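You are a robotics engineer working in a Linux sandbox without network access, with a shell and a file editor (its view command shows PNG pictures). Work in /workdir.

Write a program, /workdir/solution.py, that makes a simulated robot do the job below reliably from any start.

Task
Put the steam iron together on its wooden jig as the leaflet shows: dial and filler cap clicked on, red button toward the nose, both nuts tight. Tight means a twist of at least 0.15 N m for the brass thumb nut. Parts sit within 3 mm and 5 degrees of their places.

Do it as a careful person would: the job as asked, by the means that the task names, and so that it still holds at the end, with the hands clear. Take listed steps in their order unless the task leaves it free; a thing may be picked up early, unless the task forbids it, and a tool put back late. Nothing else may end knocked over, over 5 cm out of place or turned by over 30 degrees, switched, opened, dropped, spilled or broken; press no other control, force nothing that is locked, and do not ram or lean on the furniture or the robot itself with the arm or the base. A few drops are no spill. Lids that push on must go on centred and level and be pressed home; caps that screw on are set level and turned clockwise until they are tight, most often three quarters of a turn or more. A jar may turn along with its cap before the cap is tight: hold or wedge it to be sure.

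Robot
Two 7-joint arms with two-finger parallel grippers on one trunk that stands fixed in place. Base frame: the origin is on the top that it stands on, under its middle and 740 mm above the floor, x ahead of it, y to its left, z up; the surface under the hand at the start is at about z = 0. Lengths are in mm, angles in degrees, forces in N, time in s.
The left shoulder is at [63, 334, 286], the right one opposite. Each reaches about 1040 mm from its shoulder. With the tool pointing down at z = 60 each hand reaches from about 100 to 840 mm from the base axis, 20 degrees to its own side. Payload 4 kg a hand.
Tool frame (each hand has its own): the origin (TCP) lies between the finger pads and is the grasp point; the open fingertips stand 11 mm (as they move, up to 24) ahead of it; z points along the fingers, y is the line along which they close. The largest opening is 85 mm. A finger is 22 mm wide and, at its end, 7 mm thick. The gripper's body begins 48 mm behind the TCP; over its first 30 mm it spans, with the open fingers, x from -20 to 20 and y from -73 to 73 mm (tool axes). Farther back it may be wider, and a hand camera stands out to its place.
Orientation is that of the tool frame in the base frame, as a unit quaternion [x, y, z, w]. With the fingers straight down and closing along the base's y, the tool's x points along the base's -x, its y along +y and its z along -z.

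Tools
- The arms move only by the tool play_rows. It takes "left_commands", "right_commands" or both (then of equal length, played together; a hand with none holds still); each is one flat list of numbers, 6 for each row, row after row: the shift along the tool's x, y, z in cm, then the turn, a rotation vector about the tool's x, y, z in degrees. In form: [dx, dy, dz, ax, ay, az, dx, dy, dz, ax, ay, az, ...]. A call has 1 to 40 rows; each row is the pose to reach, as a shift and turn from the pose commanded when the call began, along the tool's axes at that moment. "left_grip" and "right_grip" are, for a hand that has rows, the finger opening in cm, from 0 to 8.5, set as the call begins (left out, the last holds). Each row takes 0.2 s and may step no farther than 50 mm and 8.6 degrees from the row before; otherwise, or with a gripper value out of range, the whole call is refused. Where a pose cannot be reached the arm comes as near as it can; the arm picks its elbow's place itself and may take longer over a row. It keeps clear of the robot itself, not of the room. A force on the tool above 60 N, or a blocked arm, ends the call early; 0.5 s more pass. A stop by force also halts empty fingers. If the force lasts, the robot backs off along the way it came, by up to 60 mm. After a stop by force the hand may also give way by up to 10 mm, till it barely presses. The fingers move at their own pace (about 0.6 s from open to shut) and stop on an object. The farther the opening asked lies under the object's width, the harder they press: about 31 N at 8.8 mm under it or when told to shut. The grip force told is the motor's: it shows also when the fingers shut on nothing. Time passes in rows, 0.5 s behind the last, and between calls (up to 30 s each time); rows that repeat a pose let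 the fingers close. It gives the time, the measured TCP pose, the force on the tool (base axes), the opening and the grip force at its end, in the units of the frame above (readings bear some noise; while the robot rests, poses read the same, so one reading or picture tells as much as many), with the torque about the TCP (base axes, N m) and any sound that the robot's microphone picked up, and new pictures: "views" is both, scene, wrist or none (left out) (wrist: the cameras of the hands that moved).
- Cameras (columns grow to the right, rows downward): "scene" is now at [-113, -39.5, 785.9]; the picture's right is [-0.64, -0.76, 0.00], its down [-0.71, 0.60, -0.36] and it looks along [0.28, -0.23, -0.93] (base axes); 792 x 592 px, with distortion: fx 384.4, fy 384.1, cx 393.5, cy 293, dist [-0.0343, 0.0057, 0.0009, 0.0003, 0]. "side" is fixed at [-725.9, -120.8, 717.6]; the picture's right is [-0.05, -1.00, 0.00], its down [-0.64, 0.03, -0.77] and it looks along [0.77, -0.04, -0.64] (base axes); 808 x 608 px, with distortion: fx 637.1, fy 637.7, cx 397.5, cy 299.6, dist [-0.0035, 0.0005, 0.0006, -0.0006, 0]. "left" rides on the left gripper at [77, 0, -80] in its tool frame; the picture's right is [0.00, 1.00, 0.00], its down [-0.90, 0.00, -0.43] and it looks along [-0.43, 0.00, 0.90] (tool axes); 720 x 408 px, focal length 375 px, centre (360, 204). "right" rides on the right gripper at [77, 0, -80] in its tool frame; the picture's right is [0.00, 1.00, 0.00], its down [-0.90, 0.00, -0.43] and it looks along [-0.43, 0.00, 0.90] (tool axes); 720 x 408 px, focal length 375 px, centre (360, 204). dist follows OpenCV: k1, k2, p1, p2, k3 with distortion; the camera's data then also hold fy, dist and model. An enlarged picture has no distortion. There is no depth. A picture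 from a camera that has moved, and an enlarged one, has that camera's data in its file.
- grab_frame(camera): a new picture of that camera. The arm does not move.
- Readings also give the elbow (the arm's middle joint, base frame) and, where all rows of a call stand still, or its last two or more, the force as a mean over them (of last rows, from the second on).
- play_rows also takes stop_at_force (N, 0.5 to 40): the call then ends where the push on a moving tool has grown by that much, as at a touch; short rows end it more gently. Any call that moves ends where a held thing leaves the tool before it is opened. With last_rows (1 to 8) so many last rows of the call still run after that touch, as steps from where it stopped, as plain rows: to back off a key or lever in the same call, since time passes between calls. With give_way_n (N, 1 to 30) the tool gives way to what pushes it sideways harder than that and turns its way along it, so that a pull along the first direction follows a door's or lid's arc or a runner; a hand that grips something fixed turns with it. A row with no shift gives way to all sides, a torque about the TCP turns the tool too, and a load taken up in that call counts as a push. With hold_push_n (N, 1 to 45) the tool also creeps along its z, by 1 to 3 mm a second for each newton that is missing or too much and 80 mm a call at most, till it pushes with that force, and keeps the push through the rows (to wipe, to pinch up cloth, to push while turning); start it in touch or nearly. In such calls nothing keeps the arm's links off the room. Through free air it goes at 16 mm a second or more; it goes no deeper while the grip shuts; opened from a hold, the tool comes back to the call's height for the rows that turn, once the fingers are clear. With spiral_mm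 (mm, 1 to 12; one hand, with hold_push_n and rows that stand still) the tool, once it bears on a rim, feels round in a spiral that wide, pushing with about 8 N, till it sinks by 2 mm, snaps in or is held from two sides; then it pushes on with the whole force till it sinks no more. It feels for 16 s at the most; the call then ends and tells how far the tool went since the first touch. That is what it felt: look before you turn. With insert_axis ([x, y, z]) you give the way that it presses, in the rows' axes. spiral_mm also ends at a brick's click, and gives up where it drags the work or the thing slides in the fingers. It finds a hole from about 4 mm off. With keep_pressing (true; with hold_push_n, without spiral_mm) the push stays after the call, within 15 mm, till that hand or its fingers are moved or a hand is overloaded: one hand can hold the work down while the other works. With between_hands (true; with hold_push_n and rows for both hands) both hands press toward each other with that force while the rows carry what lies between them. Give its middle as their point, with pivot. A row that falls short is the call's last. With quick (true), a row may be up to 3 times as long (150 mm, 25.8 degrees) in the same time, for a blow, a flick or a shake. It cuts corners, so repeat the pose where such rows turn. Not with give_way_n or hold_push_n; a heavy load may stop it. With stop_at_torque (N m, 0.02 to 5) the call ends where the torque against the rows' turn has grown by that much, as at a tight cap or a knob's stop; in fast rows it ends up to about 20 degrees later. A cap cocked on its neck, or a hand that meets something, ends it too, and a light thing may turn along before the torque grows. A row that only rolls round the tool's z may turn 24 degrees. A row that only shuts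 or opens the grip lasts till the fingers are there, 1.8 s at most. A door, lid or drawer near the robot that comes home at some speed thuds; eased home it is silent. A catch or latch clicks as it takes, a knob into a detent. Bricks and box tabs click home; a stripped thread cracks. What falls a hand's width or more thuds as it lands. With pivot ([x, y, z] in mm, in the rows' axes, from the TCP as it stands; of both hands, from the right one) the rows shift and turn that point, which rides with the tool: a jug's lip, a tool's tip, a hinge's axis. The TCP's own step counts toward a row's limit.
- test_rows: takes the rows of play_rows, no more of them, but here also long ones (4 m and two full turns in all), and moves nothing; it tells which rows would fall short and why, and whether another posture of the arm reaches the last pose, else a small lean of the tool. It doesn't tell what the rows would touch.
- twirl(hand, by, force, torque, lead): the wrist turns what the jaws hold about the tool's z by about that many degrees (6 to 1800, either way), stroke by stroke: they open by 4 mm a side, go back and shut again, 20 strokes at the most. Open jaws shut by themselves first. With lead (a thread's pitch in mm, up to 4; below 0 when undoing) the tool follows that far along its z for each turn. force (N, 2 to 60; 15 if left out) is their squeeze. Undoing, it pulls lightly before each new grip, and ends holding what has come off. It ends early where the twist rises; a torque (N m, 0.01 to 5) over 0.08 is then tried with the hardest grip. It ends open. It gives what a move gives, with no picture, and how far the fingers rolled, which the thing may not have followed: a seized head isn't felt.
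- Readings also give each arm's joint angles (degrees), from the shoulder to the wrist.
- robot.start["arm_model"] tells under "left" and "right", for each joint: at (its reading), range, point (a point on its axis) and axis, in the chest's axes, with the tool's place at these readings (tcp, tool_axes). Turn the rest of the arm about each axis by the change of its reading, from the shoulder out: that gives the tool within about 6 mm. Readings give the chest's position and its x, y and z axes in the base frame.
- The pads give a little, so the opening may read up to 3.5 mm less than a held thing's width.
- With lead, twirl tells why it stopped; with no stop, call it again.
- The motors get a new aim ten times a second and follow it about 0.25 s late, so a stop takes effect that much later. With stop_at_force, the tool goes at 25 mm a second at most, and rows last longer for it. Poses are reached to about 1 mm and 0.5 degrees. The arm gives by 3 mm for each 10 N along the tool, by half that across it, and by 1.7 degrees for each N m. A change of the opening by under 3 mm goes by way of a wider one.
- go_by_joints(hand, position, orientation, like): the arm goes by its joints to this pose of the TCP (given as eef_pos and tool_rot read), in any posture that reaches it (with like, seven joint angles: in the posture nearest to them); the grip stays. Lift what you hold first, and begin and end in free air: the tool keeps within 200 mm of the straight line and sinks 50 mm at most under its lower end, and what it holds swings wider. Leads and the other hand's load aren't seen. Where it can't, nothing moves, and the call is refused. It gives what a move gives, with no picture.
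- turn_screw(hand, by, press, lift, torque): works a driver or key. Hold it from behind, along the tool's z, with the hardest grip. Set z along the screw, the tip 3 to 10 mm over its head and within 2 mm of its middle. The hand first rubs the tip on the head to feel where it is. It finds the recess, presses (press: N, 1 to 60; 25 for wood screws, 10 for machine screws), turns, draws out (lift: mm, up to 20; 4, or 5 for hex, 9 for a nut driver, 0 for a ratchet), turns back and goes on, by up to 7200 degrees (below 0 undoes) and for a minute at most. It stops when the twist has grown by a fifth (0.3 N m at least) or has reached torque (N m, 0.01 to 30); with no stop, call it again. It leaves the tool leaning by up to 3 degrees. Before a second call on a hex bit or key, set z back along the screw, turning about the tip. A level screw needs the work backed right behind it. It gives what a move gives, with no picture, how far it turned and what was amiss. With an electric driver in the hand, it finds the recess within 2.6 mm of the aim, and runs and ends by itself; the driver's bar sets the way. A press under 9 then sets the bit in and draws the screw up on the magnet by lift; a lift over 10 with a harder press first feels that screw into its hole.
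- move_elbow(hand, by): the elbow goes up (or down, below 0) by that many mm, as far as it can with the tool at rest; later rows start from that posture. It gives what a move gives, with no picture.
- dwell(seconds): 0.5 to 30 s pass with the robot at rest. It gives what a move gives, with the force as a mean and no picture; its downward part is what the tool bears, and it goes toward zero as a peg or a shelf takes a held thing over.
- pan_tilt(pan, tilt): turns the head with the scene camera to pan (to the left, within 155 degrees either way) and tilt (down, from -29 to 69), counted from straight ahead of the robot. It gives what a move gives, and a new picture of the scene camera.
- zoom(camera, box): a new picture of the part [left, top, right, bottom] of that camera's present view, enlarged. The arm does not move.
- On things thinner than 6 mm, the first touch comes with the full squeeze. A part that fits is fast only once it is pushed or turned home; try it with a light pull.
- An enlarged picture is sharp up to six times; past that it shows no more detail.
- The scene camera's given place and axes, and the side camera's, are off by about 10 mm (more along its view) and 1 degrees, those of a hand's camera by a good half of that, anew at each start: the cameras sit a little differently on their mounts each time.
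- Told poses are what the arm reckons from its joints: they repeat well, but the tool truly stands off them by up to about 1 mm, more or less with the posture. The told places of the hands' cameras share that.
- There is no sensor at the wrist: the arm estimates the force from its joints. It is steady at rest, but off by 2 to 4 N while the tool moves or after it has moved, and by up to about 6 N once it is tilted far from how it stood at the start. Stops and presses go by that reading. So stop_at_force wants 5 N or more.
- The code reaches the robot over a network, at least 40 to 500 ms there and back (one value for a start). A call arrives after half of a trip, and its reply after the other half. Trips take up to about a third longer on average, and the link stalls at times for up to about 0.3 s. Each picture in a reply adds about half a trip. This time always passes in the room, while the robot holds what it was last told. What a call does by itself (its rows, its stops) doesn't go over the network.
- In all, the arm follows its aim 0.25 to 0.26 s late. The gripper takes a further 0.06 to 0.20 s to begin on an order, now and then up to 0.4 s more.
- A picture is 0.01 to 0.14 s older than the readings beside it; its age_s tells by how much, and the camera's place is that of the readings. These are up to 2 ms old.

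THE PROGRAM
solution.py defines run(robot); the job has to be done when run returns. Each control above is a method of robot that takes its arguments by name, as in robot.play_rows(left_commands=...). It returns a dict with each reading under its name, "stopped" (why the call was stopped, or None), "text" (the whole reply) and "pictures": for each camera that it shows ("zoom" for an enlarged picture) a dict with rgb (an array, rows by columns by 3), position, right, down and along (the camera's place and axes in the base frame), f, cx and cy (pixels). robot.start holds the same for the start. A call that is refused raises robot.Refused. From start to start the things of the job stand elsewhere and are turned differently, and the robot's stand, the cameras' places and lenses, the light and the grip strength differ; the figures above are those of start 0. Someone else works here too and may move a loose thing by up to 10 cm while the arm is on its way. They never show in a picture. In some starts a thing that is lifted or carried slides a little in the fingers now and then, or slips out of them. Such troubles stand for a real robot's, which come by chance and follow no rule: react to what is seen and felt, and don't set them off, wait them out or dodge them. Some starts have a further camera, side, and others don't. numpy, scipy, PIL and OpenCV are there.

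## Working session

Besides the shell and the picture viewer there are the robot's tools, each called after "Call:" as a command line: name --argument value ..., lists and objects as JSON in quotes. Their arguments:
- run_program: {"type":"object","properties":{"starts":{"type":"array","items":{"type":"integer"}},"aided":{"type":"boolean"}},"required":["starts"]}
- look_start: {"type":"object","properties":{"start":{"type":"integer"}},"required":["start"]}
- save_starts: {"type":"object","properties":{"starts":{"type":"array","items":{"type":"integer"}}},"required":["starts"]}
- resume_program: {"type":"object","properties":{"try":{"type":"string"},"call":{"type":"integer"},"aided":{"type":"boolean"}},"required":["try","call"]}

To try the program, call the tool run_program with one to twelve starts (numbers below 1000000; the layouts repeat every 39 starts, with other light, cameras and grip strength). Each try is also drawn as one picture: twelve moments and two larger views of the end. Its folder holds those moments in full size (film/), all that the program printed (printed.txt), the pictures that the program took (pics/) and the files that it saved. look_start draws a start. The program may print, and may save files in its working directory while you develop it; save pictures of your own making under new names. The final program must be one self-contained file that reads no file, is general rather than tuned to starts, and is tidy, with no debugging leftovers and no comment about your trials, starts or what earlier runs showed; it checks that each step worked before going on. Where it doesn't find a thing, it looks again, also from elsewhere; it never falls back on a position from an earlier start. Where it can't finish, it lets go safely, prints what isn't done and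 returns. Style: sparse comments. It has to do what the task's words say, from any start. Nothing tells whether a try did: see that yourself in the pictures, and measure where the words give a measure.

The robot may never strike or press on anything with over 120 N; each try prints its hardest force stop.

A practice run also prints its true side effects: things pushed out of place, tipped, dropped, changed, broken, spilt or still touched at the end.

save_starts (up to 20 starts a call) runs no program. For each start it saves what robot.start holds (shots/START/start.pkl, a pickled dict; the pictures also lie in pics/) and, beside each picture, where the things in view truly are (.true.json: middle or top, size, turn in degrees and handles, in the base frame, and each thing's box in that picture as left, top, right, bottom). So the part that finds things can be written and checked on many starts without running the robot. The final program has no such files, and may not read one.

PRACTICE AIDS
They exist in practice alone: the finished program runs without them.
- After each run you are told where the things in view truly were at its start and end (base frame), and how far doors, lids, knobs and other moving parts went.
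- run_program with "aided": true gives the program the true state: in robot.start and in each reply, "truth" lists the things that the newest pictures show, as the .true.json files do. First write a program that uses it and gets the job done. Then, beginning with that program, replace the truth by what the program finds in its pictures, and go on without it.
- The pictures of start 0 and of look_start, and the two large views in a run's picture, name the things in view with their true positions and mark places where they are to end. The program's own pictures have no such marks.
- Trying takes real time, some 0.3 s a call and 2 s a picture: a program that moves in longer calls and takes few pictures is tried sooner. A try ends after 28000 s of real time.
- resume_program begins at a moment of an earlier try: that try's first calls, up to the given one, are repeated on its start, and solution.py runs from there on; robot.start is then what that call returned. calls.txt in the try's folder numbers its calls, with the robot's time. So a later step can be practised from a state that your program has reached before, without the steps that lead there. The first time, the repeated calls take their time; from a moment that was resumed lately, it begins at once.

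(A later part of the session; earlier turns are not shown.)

View /workdir/tmp/m1.png

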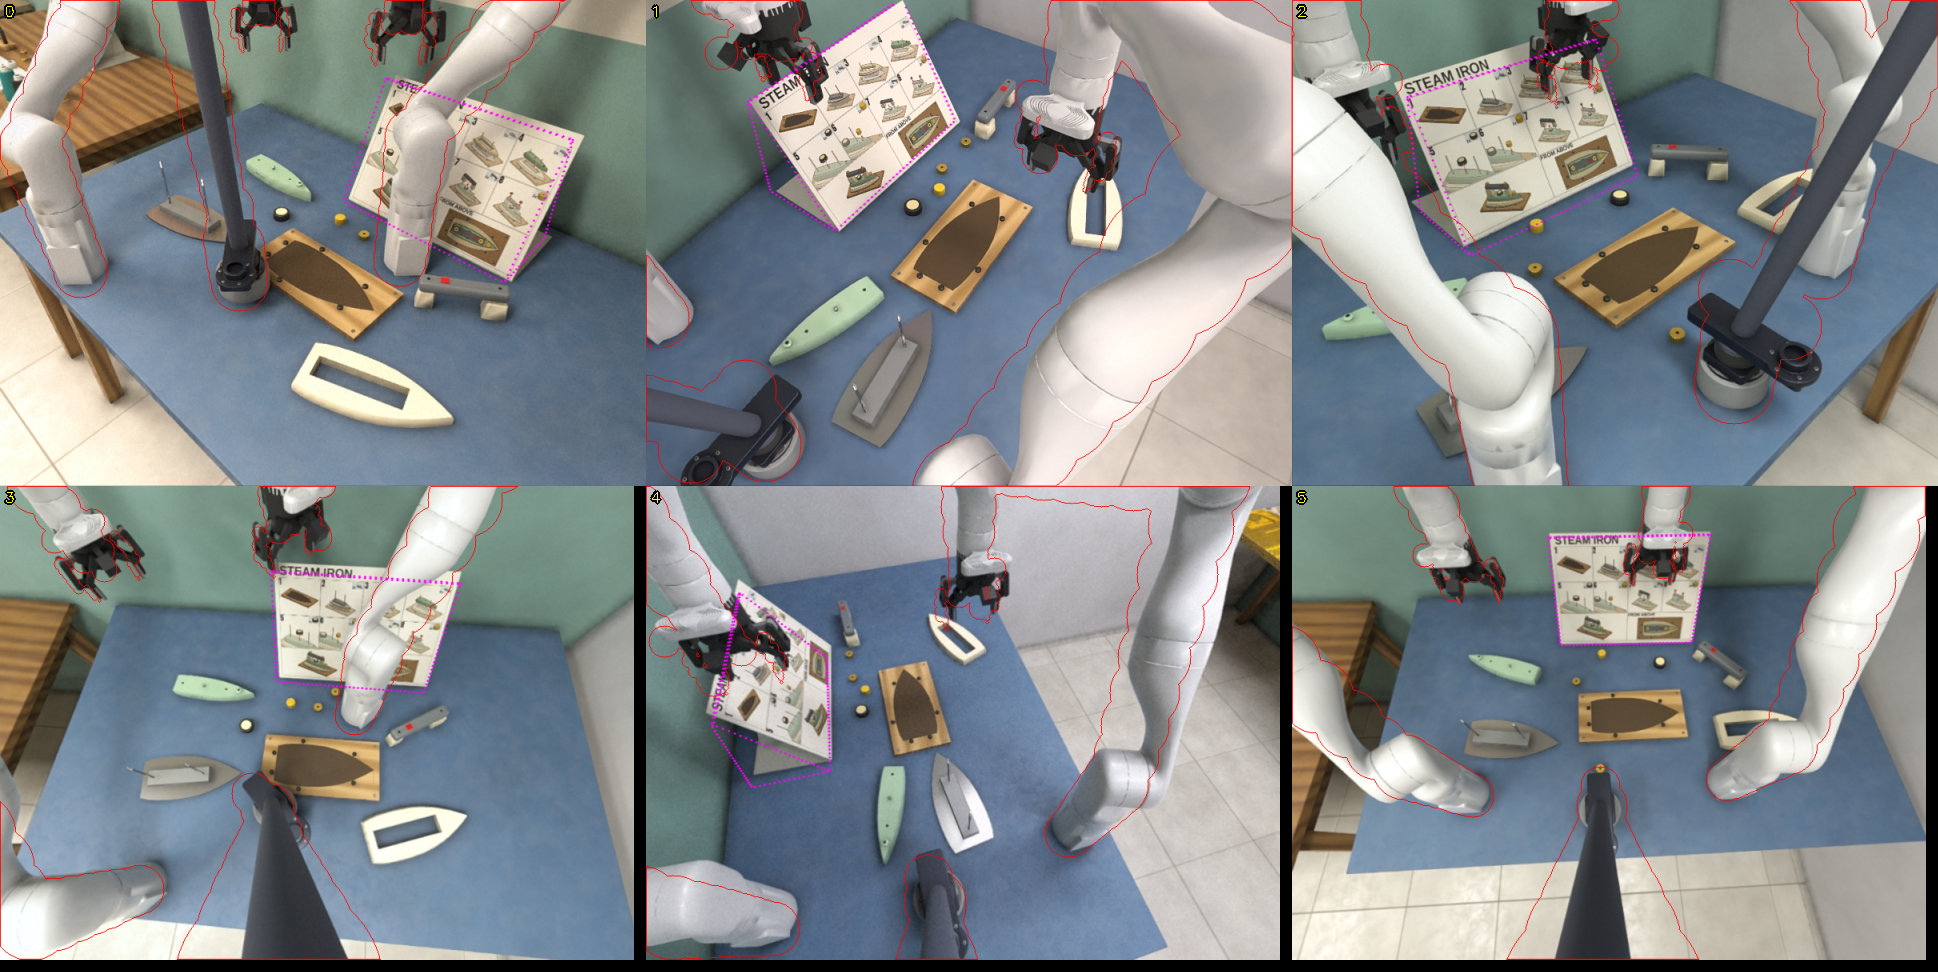

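```bash
cd /workdir && ls -la . src tmp runs && cat src/a_head.py src/b_mesh.py
```

```text
.:
total 44
drwxr-xr-x  8 agent agent 4096 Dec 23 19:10 .
drwxr-xr-x 22 root  root  4096 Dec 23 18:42 ..
drwxr-xr-x  2 agent agent 4096 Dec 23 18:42 pics
drwxr-xr-x  6 agent agent 4096 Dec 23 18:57 runs
drwxr-xr-x 41 agent agent 4096 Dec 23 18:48 shots
-rw-r--r--  1 agent agent 7172 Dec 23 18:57 solution.py
drwxr-xr-x  2 agent agent 4096 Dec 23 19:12 src
drwxr-xr-x  3 agent agent 4096 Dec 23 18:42 start0
drwxr-xr-x  2 agent agent 4096 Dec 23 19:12 tmp

runs:
total 24
drwxr-xr-x 6 agent agent 4096 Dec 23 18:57 .
drwxr-xr-x 8 agent agent 4096 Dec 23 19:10 ..
drwxr-xr-x 4 agent agent 4096 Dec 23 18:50 003_start4
drwxr-xr-x 4 agent agent 4096 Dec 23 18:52 004_start4
drwxr-xr-x 4 agent agent 4096 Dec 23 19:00 005_start10
drwxr-xr-x 4 agent agent 4096 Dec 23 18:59 005_start12

src:
total 40
drwxr-xr-x 2 agent agent 4096 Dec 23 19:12 .
drwxr-xr-x 8 agent agent 4096 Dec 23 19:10 ..
-rw-r--r-- 1 agent agent 1309 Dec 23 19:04 a_head.py
-rw-r--r-- 1 agent agent 3294 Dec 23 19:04 b_mesh.py
-rw-r--r-- 1 agent agent 5598 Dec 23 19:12 b_parts.py
-rw-r--r-- 1 agent agent 5109 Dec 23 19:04 c_view.py
-rw-r--r-- 1 agent agent 4304 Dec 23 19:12 d_arm.py

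tmp:
total 12936
drwxr-xr-x 2 agent agent    4096 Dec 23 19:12 .
drwxr-xr-x 8 agent agent    4096 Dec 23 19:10 ..
-rw-r--r-- 1 agent agent     328 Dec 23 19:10 col.py
-rw-r--r-- 1 agent agent    2443 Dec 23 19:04 dev.py
-rw-r--r-- 1 agent agent    1093 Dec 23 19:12 dev2.py
-rw-r--r-- 1 agent agent 2308771 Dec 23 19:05 f_handle.png
-rw-r--r-- 1 agent agent 2044788 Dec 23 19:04 f_plate.png
-rw-r--r-- 1 agent agent 2298107 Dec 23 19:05 f_shield.png
-rw-r--r-- 1 agent agent 2029018 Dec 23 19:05 f_tank.png
-rw-r--r-- 1 agent agent    2248 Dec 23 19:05 fit2.py
-rw-r--r-- 1 agent agent    2252 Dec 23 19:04 fitjig.py
-rw-r--r-- 1 agent agent    3066 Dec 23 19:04 fitparts.py
-rw-r--r-- 1 agent agent    1419 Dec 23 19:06 hand.py
-rw-r--r-- 1 agent agent    2531 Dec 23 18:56 kin0.py
-rw-r--r-- 1 agent agent    4727 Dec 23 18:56 l.py
-rw-r--r-- 1 agent agent    2196 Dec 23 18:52 lib0.py
-rw-r--r-- 1 agent agent 2599731 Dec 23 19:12 m1.png
-rw-r--r-- 1 agent agent 1883498 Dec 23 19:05 m2.png
-rw-r--r-- 1 agent agent     866 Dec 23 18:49 mont.py
-rw-r--r-- 1 agent agent     669 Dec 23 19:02 ortho.py
-rw-r--r-- 1 agent agent     664 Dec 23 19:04 rect.py
-rw-r--r-- 1 agent agent    1276 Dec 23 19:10 tab.py
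"""Puts the steam iron together on its jig. Lengths in mm, angles in degrees, poses as 4x4 matrices."""
import cv2
import numpy as np
from numpy.linalg import inv, norm
from scipy.spatial.transform import Rotation

HANDS = ("left", "right")
EX, EY, EZ = np.eye(3)


class Trouble(Exception):
    """A step did not work out."""


def pose(p=(0, 0, 0), turn=(0, 0, 0)):
    T = np.eye(4)
    T[:3, :3] = Rotation.from_rotvec(np.array(turn, float), degrees=True).as_matrix()
    T[:3, 3] = p
    return T


def flat(x, y, z=0.0, yaw=0.0):
    return pose((x, y, z), (0, 0, yaw))


def downward(p, yaw, pitch=0.0, roll=0.0):
    """Fingers down, the camera toward yaw. Pitch raises the camera's side."""
    return pose(p, (0, 0, yaw)) @ np.diag([1.0, -1, -1, 1]) @ pose(turn=(0, pitch, 0)) @ pose(turn=(roll, 0, 0))


def raised(T, dz):
    return flat(0, 0, dz) @ T


def apply(T, points):
    return np.asarray(points, float) @ T[:3, :3].T + T[:3, 3]


def turn_of(T):
    return Rotation.from_matrix(T[:3, :3]).as_rotvec(degrees=True)


def yaw_of(T):
    return np.degrees(np.arctan2(T[1, 0], T[0, 0]))


def lean_of(T):
    return np.degrees(np.arccos(np.clip(T[2, 2], -1, 1)))


def unit(v):
    return v / (norm(v, axis=-1, keepdims=True) + 1e-12)


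def wrap(angle):
    return (angle + 180) % 360 - 180


# ---------------------------------------------------------------- shapes

def ring(xy, z):
    return np.c_[xy, np.full(len(xy), float(z))]


def circle(x, y, r, z, n=20):
    a = np.arange(n) * 2 * np.pi / n
    return ring(np.c_[x + r * np.cos(a), y + r * np.sin(a)], z)


def rect(x0, x1, half, z, cut=0.0):
    if cut:
        return outline([x0, x0 + cut, x1 - cut, x1], [half - cut, half, half, half - cut], z)
    return outline([x0, x1], [half, half], z)


def outline(xs, halves, z):
    xs, halves = np.array(xs, float), np.array(halves, float)
    return ring(np.c_[np.r_[xs, xs[::-1]], np.r_[-halves, halves[::-1]]], z)


def lathe(x, y, profile, n=20):
    return [circle(x, y, r, z, n) for r, z in profile]


class Shape:
    """Convex solids (stacks of rings) and flat marks (ring, +1 if darker inside), sampled along their edges."""

    def __init__(self, solids, marks=(), spacing=3.0, counts=None):
        self.planes, edges = [], []
        for k, rings in enumerate(solids):
            V = np.array(rings)
            W = np.roll(V, -1, axis=1)
            side = unit(np.cross(W[:-1] - V[1:], W[1:] - V[:-1]))
            lid = np.tile(EZ, (1, V.shape[1], 1))
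            face = np.concatenate([-lid, side, lid])
            for a, b, n1, n2 in ((V, W, face[:-1], face[1:]), (V[:-1], V[1:], side, np.roll(side, 1, axis=1))):
                e = np.concatenate([a, b, n1, n2], axis=2).reshape(-1, 12)
                edges.append(np.c_[e, np.full(len(e), k), np.zeros(len(e))])
            normals = np.r_[side.reshape(-1, 3), [-EZ, EZ]]
            self.planes.append((normals, (normals @ V.reshape(-1, 3).T).max(axis=1)))
        for V, polarity in marks:
            up = np.tile(EZ, (len(V), 1))
            edges.append(np.c_[V, np.roll(V, -1, axis=0), up, up, np.full(len(V), -1), np.full(len(V), polarity)])
        e = np.concatenate(edges)
        span = e[:, 3:6] - e[:, :3]
        self.counts = np.maximum(1, np.round(norm(span, axis=1) / spacing)).astype(int) if counts is None else counts
        i = np.repeat(np.arange(len(e)), self.counts)
        along = (np.arange(len(i)) - (np.cumsum(self.counts) - self.counts)[i] + 0.5) / self.counts[i]
        self.points, self.tangents = e[i, :3] + span[i] * along[:, None], unit(span)[i]
        self.n1, self.n2, self.owner, self.polarity = e[i, 6:9], e[i, 9:12], e[i, 12], e[i, 13]
        self.sharp = ((self.n1 * self.n2).sum(axis=1) < 0.62) | (self.owner < 0)

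    def hides(self, points, eye, owner=None):
        hidden = np.zeros(len(points), bool)
        for k, (normals, offsets) in enumerate(self.planes):
            a = points @ normals.T - offsets + 0.3
            b = normals @ eye - offsets + 0.3
            t = a / np.where(np.abs(a - b) < 1e-9, 1e-9, a - b)
            enter = np.where(a > 0, np.where(b < 0, t, 2), 0).max(axis=1)
            leave = np.where((b > 0) & (a <= 0), t, 1).min(axis=1)
            hidden |= (enter < leave) & (True if owner is None else owner != k)
        return hidden

    def seen_from(self, eye):
        ray = unit(eye - self.points)
        a, b = (ray * self.n1).sum(axis=1), (ray * self.n2).sum(axis=1)
        i = np.flatnonzero((a * b < 0) | (self.sharp & (a > 0.1) & (b > 0.1)))
        return i[~self.hides(self.points[i], eye, self.owner[i])]
```

```bash
cd /workdir && cat src/b_parts.py src/c_view.py src/d_arm.py
```

```text
# The iron's frame: x toward the nose, z up from the sole's underside. Each part's own frame has its foot at z = 0.
STATIONS = np.array([0, 17, 37, 61, 90, 120, 147.5, 173, 195, 215, 232, 250]) / 250
BEAM = np.array([45.9, 50.9, 53.7, 55, 54.9, 52.9, 48.25, 40.7, 31.8, 22.1, 12.5, 1]) / 55
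JIG_TOP, STUDS, STUD_TOP = 12.0, (-90.0, 35.0), 134.0
COARSE = [0, 3, 6, 11]


def boat(x0, x1, half, z, pick=slice(None)):
    return outline(x0 + STATIONS[pick] * (x1 - x0), BEAM[pick] * half, z)


def box(x0, x1, half, z0, z1):
    return [rect(x0, x1, half, z0), rect(x0, x1, half, z1)]


def leg(foot, head):
    x0, x1, half = head
    return [rect(*foot, 1.5, 2), rect(*head, 36.5, 2), rect(x0 + 2, x1 - 2, half - 2, 41, 2)]


BOARD = [rect(-160, 140, 75, 0, 1), rect(-160, 140, 75, 10.8, 1), rect(-158.8, 138.8, 73.8, JIG_TOP, 0.5)]
PEGS = [lathe(x, side * y, [(5.9, JIG_TOP), (5.9, 15.5), (4.3, 18.2)], 12)
        for x, y in ((-132.1, 25), (-60.1, 62.3), (75.2, 37.3)) for side in (1, -1)]
SCREWS = [(circle(x, y, 3.9, 12.5, 10), 0) for x in (-148, 128) for y in (63, -63)]
RODS = [lathe(x, 0, [(2.45, 22), (2.45, STUD_TOP - 2), (1.45, STUD_TOP)], 12) for x in STUDS]
SHAPES = {
    "jig": Shape([BOARD] + PEGS, [(boat(-125, 125, 55, 12.1), 1)] + SCREWS),
    "plate": Shape([[boat(-122.4, 122.4, 53.5, 0), boat(-125, 125, 55, 6)],
                    box(-105, 50, 20, 6, 18) + [rect(-103, 48, 18, 22)]] + RODS),
    "shield": Shape([[boat(-125, 125, 55, 0), boat(-125, 125, 55, 11.7), boat(-121.7, 120.8, 51.4, 18)]],
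                    [(rect(-105.6, 50.6, 20.55, 18), 0)]),
    "tank": Shape([[boat(-113, 112, 29.4, 0), boat(-113, 112, 29.4, 22), boat(-110, 107.5, 26.05, 28)],
                   lathe(72, 0, [(7.5, 28), (7.5, 32.6), (4, 35)]), lathe(-28, 0, [(4, 28), (4, 35), (2.2, 37)])],
                  [(circle(x, 0, 3.15, 28), 1) for x in STUDS] + [(circle(72, 0, 3.4, 35.1), 1)], 2.5),
    "handle": Shape([[rect(-78.4, 75.5, 9.9, 41, 2), rect(-81, 78, 14.9, 45.7, 5), rect(-81, 78, 14.9, 60.3, 5),
                      rect(-78.4, 75.5, 9.9, 65, 2)],
                     leg((-83.3, -41.2, 18.8), (-80.7, -47, 19.1)), leg((47.5, 81, 13.6), (50, 76, 14))],
                    [(circle(x, 0, 3.15, 65), 1) for x in (-62.5, 62.5)] + [(rect(25.5, 41.5, 7, 65.8), 0)], 2),
    "dial": Shape([lathe(0, 0, [(19.4, 0), (19.4, 7), (19, 13), (18.4, 15), (16.5, 16)], 36)],
                  [(circle(0, 0, 13, 16.1, 60), -1)], 1.5),
    "cap": Shape([lathe(0, 0, [(12, 0), (12, 14), (11.4, 15.4), (10, 16)], 48)], (), 1.5),
    "nut": Shape([lathe(0, 0, [(11.4, 0), (11.4, 12.5), (11.1, 13)], 48)], [(circle(0, 0, 2.85, 13, 30), 1)], 1.5),
    "leaflet": Shape([[outline([-210, 210], [96, 96], 0), outline([-210, 210], [2, 2], 265) + [0, 40, 0]]], (), 12),
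}
HULLS = {
    "jig": Shape([box(-160, 140, 75, 0, 18)], (), 10),
    "plate": Shape([[boat(-125, 130, 57, z, COARSE) for z in (0, 6)], box(-105, 50, 20, 6, 22)]
                   + [box(x - 2.5, x + 2.5, 2.5, 22, STUD_TOP) for x in STUDS], (), 20),
    "shield": Shape([[boat(-125, 130, 57, z, COARSE) for z in (0, 18)]], (), 20),
    "tank": Shape([[boat(-113, 117, 31, z, COARSE) for z in (0, 30)]], (), 20),
    "handle": Shape([box(-83, 81, 19, 0, 66)], (), 20),
    "dial": Shape([lathe(0, 0, [(21, 0), (21, 16)], 8)], (), 20),
    "cap": Shape([lathe(0, 0, [(13, 0), (13, 16)], 8)], (), 20),
    "nut": Shape([lathe(0, 0, [(13, 0), (13, 13)], 8)], (), 20),
    "leaflet": SHAPES["leaflet"],
}
SEATS = {"plate": flat(0, 0, 0), "shield": flat(0, 0, 6), "tank": flat(0, 0, 24), "dial": flat(-28, 0, 52),
         "cap": flat(72, 0, 52), "handle": flat(-27.5, 0, 52), "nut 1": flat(STUDS[0], 0, 117),
         "nut 2": flat(STUDS[1], 0, 117)}
ROUND = ("dial", "cap", "nut")


def kind_of(name):
    return name.split()[0]


# ---------------------------------------------------------------- the robot's body

MOUNT = pose((77, 0, -80), (0, -25.5, 0)) @ pose(turn=(0, 0, 90))


def fingertip(opening):
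    """How far the fingertips stand ahead of the TCP: they swing forward as they shut."""
    return np.sqrt(57.15 ** 2 - (opening / 2 - 5.15) ** 2) - 32.26


def fingers(opening):
    """The fingers as solids in the tool's frame, a little too large, to mask them in the hand's pictures."""
    tip, y = fingertip(opening), opening / 2
    solids = []
    for side in (1, -1):
        solids.append([r + [0, side * (y + 7), 0] for r in box(-13.5, 13.5, 9.5, tip - 40, tip + 2.5)])
        solids.append([r + [0, side * (y + 14), 0] for r in box(-22, 22, 22, tip - 75, tip - 33)])
    return Shape(solids, (), 100)


def hand_balls(opening):
    """Rows of x, y, z, radius that fill the hand, in the tool's frame."""
    tip, y = fingertip(opening), opening / 2
    balls = [(0, 0, -z, 40) for z in (100, 130, 160)] + [(0, 0, -z, 47) for z in (200, 240, 275)]
    balls += [(85, 0, -100, 23), (55, 0, -113, 11), (55, 0, -155, 22)]
    for s in (1, -1):
        balls += [(x, s * (y + 4), tip - 4, 4) for x in (-7, 7)]
        balls += [(x, s * (y + 6.5), tip - z, 7) for x in (-4, 4) for z in (13, 23, 33)]
        balls += [(x, s * b, z, 12) for x in (-9, 9) for b, z in ((y + 18, tip - 47), (y / 2 + 38, -58), (55, -80))]
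        balls += [(0, s * 18, -72, 25), (-42, s * 7, -96, 16), (-42, s * 7, -112, 16), (55, s * 32, -155, 22)]
    return np.array(balls, float)


def capsule(a, b, radius, n):
    return np.c_[np.linspace(a, b, n), np.full(n, radius)]


MAST = np.r_[capsule((0, 0, 10), (0, 0, 100), 58, 4), capsule((-60, 0, 170), (30, 0, 170), 42, 4),
             capsule((-20, 0, 170), (-157, 0, 720), 36, 18)]


# ---------------------------------------------------------------- fitting shapes to pictures

class View:
    """A picture with its camera's pose; `covers` lists (shape, pose from the camera) that hide what lies behind."""

    def __init__(self, picture):
        self.f, self.centre = picture["f"], np.array([picture["cx"], picture["cy"]]) - 0.5
        self.T = np.eye(4)
        axes = np.stack([picture[k] for k in ("right", "down", "along")], axis=1)
        self.T[:3, :3] = Rotation.from_matrix(axes).as_matrix()
        self.T[:3, 3] = picture["position"]
        self.rgb = np.ascontiguousarray(picture["rgb"])
        if picture.get("dist") is not None:
            cx, cy = self.centre
            lens = np.array([[self.f, 0, cx], [0, picture.get("fy", self.f), cy], [0, 0, 1]])
            plain = np.array([[self.f, 0, cx], [0, self.f, cy], [0, 0, 1]])
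            self.rgb = cv2.undistort(self.rgb, lens, np.array(picture["dist"], float), None, plain)
        self.size = np.array(self.rgb.shape[1::-1])
        self.soft = cv2.GaussianBlur(self.rgb.astype(np.float32), (0, 0), 0.9)
        self.covers = []

    def pixels(self, points):
        return self.f * points[..., :2] / np.maximum(points[..., 2:], 1.0) + self.centre

    def project(self, points):
        return self.pixels(apply(inv(self.T), points))

    def on_plane(self, uv, z):
        uv = np.atleast_2d(uv)
        rays = np.c_[(uv - self.centre) / self.f, np.ones(len(uv))] @ self.T[:3, :3].T
        return self.T[:3, 3] + rays * (z - self.T[2, 3]) / np.minimum(rays[:, 2:], -1e-3)

    def colours(self, uv):
        uv = uv.astype(np.float32)
        return cv2.remap(self.soft, uv[..., 0], uv[..., 1], cv2.INTER_LINEAR, borderMode=cv2.BORDER_REPLICATE)

    def in_sight(self, points, margin=4):
        uv = self.pixels(points)
        ok = (points[:, 2] > 20) & ((uv > margin) & (uv < self.size - margin)).all(axis=1)
        for shape, T in self.covers:
            i, back = np.flatnonzero(ok), inv(T)
            ok[i[shape.hides(apply(back, points[i]), back[:3, 3])]] = False
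        return ok

    def edges(self, shape, T, reach):
        """For the shape at T (from the camera): sample numbers, their normals in the picture, edges found, weights."""
        i = shape.seen_from(inv(T)[:3, 3])
        i = i[self.in_sight(apply(T, shape.points[i]))]
        if not len(i):
            return i, np.zeros((0, 2)), np.zeros((0, 2)), np.zeros(0)
        uv = self.pixels(apply(T, shape.points[i]))
        along = unit(self.pixels(apply(T, shape.points[i] + 0.1 * shape.tangents[i])) - uv)
        normal = np.c_[-along[:, 1], along[:, 0]]
        s = np.arange(-int(reach) - 2, int(reach) + 3)
        line = uv[:, None] + s[:, None] * normal[:, None]
        profile = sum(self.colours(line + k * along[:, None]) for k in (-1.5, 0, 1.5)) / 3
        slope = (profile[:, 2:] - profile[:, :-2]) / 2
        g = norm(slope, axis=2) * (slope.sum(axis=2) * shape.polarity[i, None] >= 0)
        before, peak, after = g[:, :-2], g[:, 1:-1], g[:, 2:]
        strength = np.where((peak >= before) & (peak > after) & (peak > 2), peak / (peak + 12), 0)
        j = (strength * np.exp(-0.7 * (s[2:-2] / reach) ** 2)).argmax(axis=1)
        a, b, c, weight = (m[np.arange(len(j)), j] for m in (before, peak, after, strength))
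        shift = s[2:-2][j] + np.clip(0.5 * (a - c) / np.minimum(a - 2 * b + c, -1e-6), -0.5, 0.5)
        return i, normal, uv + shift[:, None] * normal, weight


def fit(terms, x, spread, reaches):
    """Moves x so that each (view, shape, x -> pose from the camera) lies on its edges. Reaches are in mm.

    Returns x, the share of samples that met an edge, their number, and the standard errors of x."""
    x, spread = np.array(x, float), np.array(spread, float)
    first, steps = x.copy(), np.eye(len(x)) * 1e-3
    for reach in reaches:
        found = []
        for view, shape, place in terms:
            T = place(x)
            scale = view.f / max(np.median(apply(T, shape.points[::10])[:, 2]), 50)
            pixels = np.clip(reach * scale, 2, 45)
            found.append((*view.edges(shape, T, pixels), pixels))
        weight = np.concatenate([f[3] for f in found])
        limit = np.concatenate([np.full(len(f[0]), f[4]) for f in found])

        def misses(x):
            return np.concatenate([((view.pixels(apply(place(x), shape.points[i])) - uv) * normal).sum(axis=1)
                                   for (view, shape, place), (i, normal, uv, _, _) in zip(terms, found)])

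        r = misses(x)
        J = np.stack([(misses(x + d) - r) / 1e-3 for d in steps], axis=1)
        move = np.zeros(len(x))
        for width in (1.2, 0.9, 0.7, 0.6, 0.6):
            w = weight * np.maximum(0, 1 - ((r + J @ move) / (width * limit)) ** 2) ** 2
            H = J.T @ (J * w[:, None]) + np.diag(spread ** -2)
            move = -np.linalg.solve(H, J.T @ (w * r) + (x - first) / spread ** 2)
        x = x + move
    met = (np.abs(r + J @ move) < np.maximum(1.2, 0.5 * limit)) & (weight > 0.2)
    return x, met.sum() / max(len(met), 1), len(met), np.sqrt(np.diag(inv(H)))


def spin(axis, angles):
    K = np.cross(np.eye(3), axis)
    s, c = np.sin(angles)[:, None, None], np.cos(angles)[:, None, None]
    return np.eye(3) + s * K + (1 - c) * (K @ K)


class Arm:
    """Kinematics of one arm, for many postures at once."""

    def __init__(self, model, chest):
        self.at, self.limits = np.array(model["at"]), np.array(model["range"])
        self.axes, self.points = unit(np.array(model["axis"])), np.array(model["point"]) + chest
        self.tool = pose(np.array(model["tcp"]) + chest)
        self.tool[:3, :3] = Rotation.from_matrix(np.array(model["tool_axes"]).T).as_matrix()
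        (points,), (axes,), (self.upright,) = self.forward(np.zeros(7))
        self.signs = np.sign([axes[i, 1 if i % 2 else 2] for i in range(7)])
        self.shoulder = np.r_[points[0, :2], points[1, 2]]
        self.lengths = np.diff([*points[[1, 3, 5], 2], self.upright[2, 3]])
        self.stand = capsule(self.shoulder * [1, 1, 0], self.shoulder, 56, 8)

    def forward(self, Q):
        turned = np.radians(np.atleast_2d(Q) - self.at)
        T = np.tile(np.eye(4), (len(turned), 1, 1))
        points, axes = [], []
        for i in range(7):
            points.append(T[:, :3, :3] @ self.points[i] + T[:, :3, 3])
            axes.append(T[:, :3, :3] @ self.axes[i])
            T[:, :3, :3] = T[:, :3, :3] @ spin(self.axes[i], turned[:, i])
            T[:, :3, 3] = points[-1] - T[:, :3, :3] @ self.points[i]
        return np.stack(points, axis=1), np.stack(axes, axis=1), T @ self.tool

    def tool_at(self, q):
        return self.forward(q)[2][0]

    def links(self, Q):
        """Balls along the upper arm and the forearm, and the tool's poses."""
        points, _, tools = self.forward(Q)
        share = np.linspace(0, 1, 9)[1:, None]
        centres = np.concatenate([points[:, None, i] * (1 - share) + points[:, None, i + 2] * share for i in (1, 3)], 1)
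        return np.concatenate([centres, np.full((*centres.shape[:2], 1), 52.0)], axis=2), tools

    def solve(self, tools, swivel):
        """Joint angles for tool poses, the elbow swung by `swivel` from its highest place; and which ones hold."""
        a, b, c = self.lengths
        line = tools[:, :3, 3] - c * tools[:, :3, 2] - self.shoulder
        u, d = unit(line), np.clip(norm(line, axis=1), a - b + 20, a + b - 1)
        up = unit(EZ - u * u[:, 2:])
        swivel = np.radians(swivel)[:, None]
        out = up * np.cos(swivel) + np.cross(u, up) * np.sin(swivel)
        rise = np.arccos((a * a + d * d - b * b) / (2 * a * d))[:, None]
        z, y = u * np.cos(rise) + out * np.sin(rise), np.cross(out, u)
        upper = np.stack([np.cross(y, z), y, z], axis=2)
        bend = np.pi - np.arccos((a * a + b * b - d * d) / (2 * a * b))

        def zyz(M):
            return np.c_[np.arctan2(M[:, 1, 2], M[:, 0, 2]), np.arccos(np.clip(M[:, 2, 2], -1, 1)),
                         np.arctan2(M[:, 2, 1], -M[:, 2, 0])]

        first = zyz(upper)
        back = np.abs(first[:, 2]) > np.pi / 2
        first[back] = first[back] * [1, -1, 1] + [np.pi, 0, np.pi]
        last = zyz((upper @ spin(EY, bend)).transpose(0, 2, 1) @ tools[:, :3, :3] @ self.upright[:3, :3].T)
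        return self.reach(wrap(np.degrees(np.c_[first, bend, last]) * self.signs), tools)

    def reach(self, Q, tools, rounds=5):
        """From postures Q to the tool poses by least joint motion."""
        for k in range(rounds + 1):
            points, axes, now = self.forward(Q)
            turn = Rotation.from_matrix(tools[:, :3, :3] @ now[:, :3, :3].transpose(0, 2, 1)).as_rotvec()
            miss = np.c_[tools[:, :3, 3] - now[:, :3, 3], 300 * turn]
            if k < rounds:
                J = np.concatenate([np.cross(axes, now[:, None, :3, 3] - points), 300 * axes], axis=2)
                step = J @ np.linalg.solve(J.transpose(0, 2, 1) @ J + 100 * np.eye(6), miss[:, :, None])
                Q = Q + np.degrees(step[:, :, 0]).clip(-15, 15)
        return Q, (norm(miss, axis=1) < 1) & (self.slack(Q) > 0)

    def slack(self, Q):
        """Degrees to the nearest joint limit, less what is kept in reserve."""
        reserve = np.array([[4, 3, 4, 12, 4, 3, 5], [4, 3, 4, 2.5, 4, 3, 5]])
        return np.minimum(Q - self.limits[:, 0] - reserve[0], self.limits[:, 1] - reserve[1] - Q).min(axis=-1)
```

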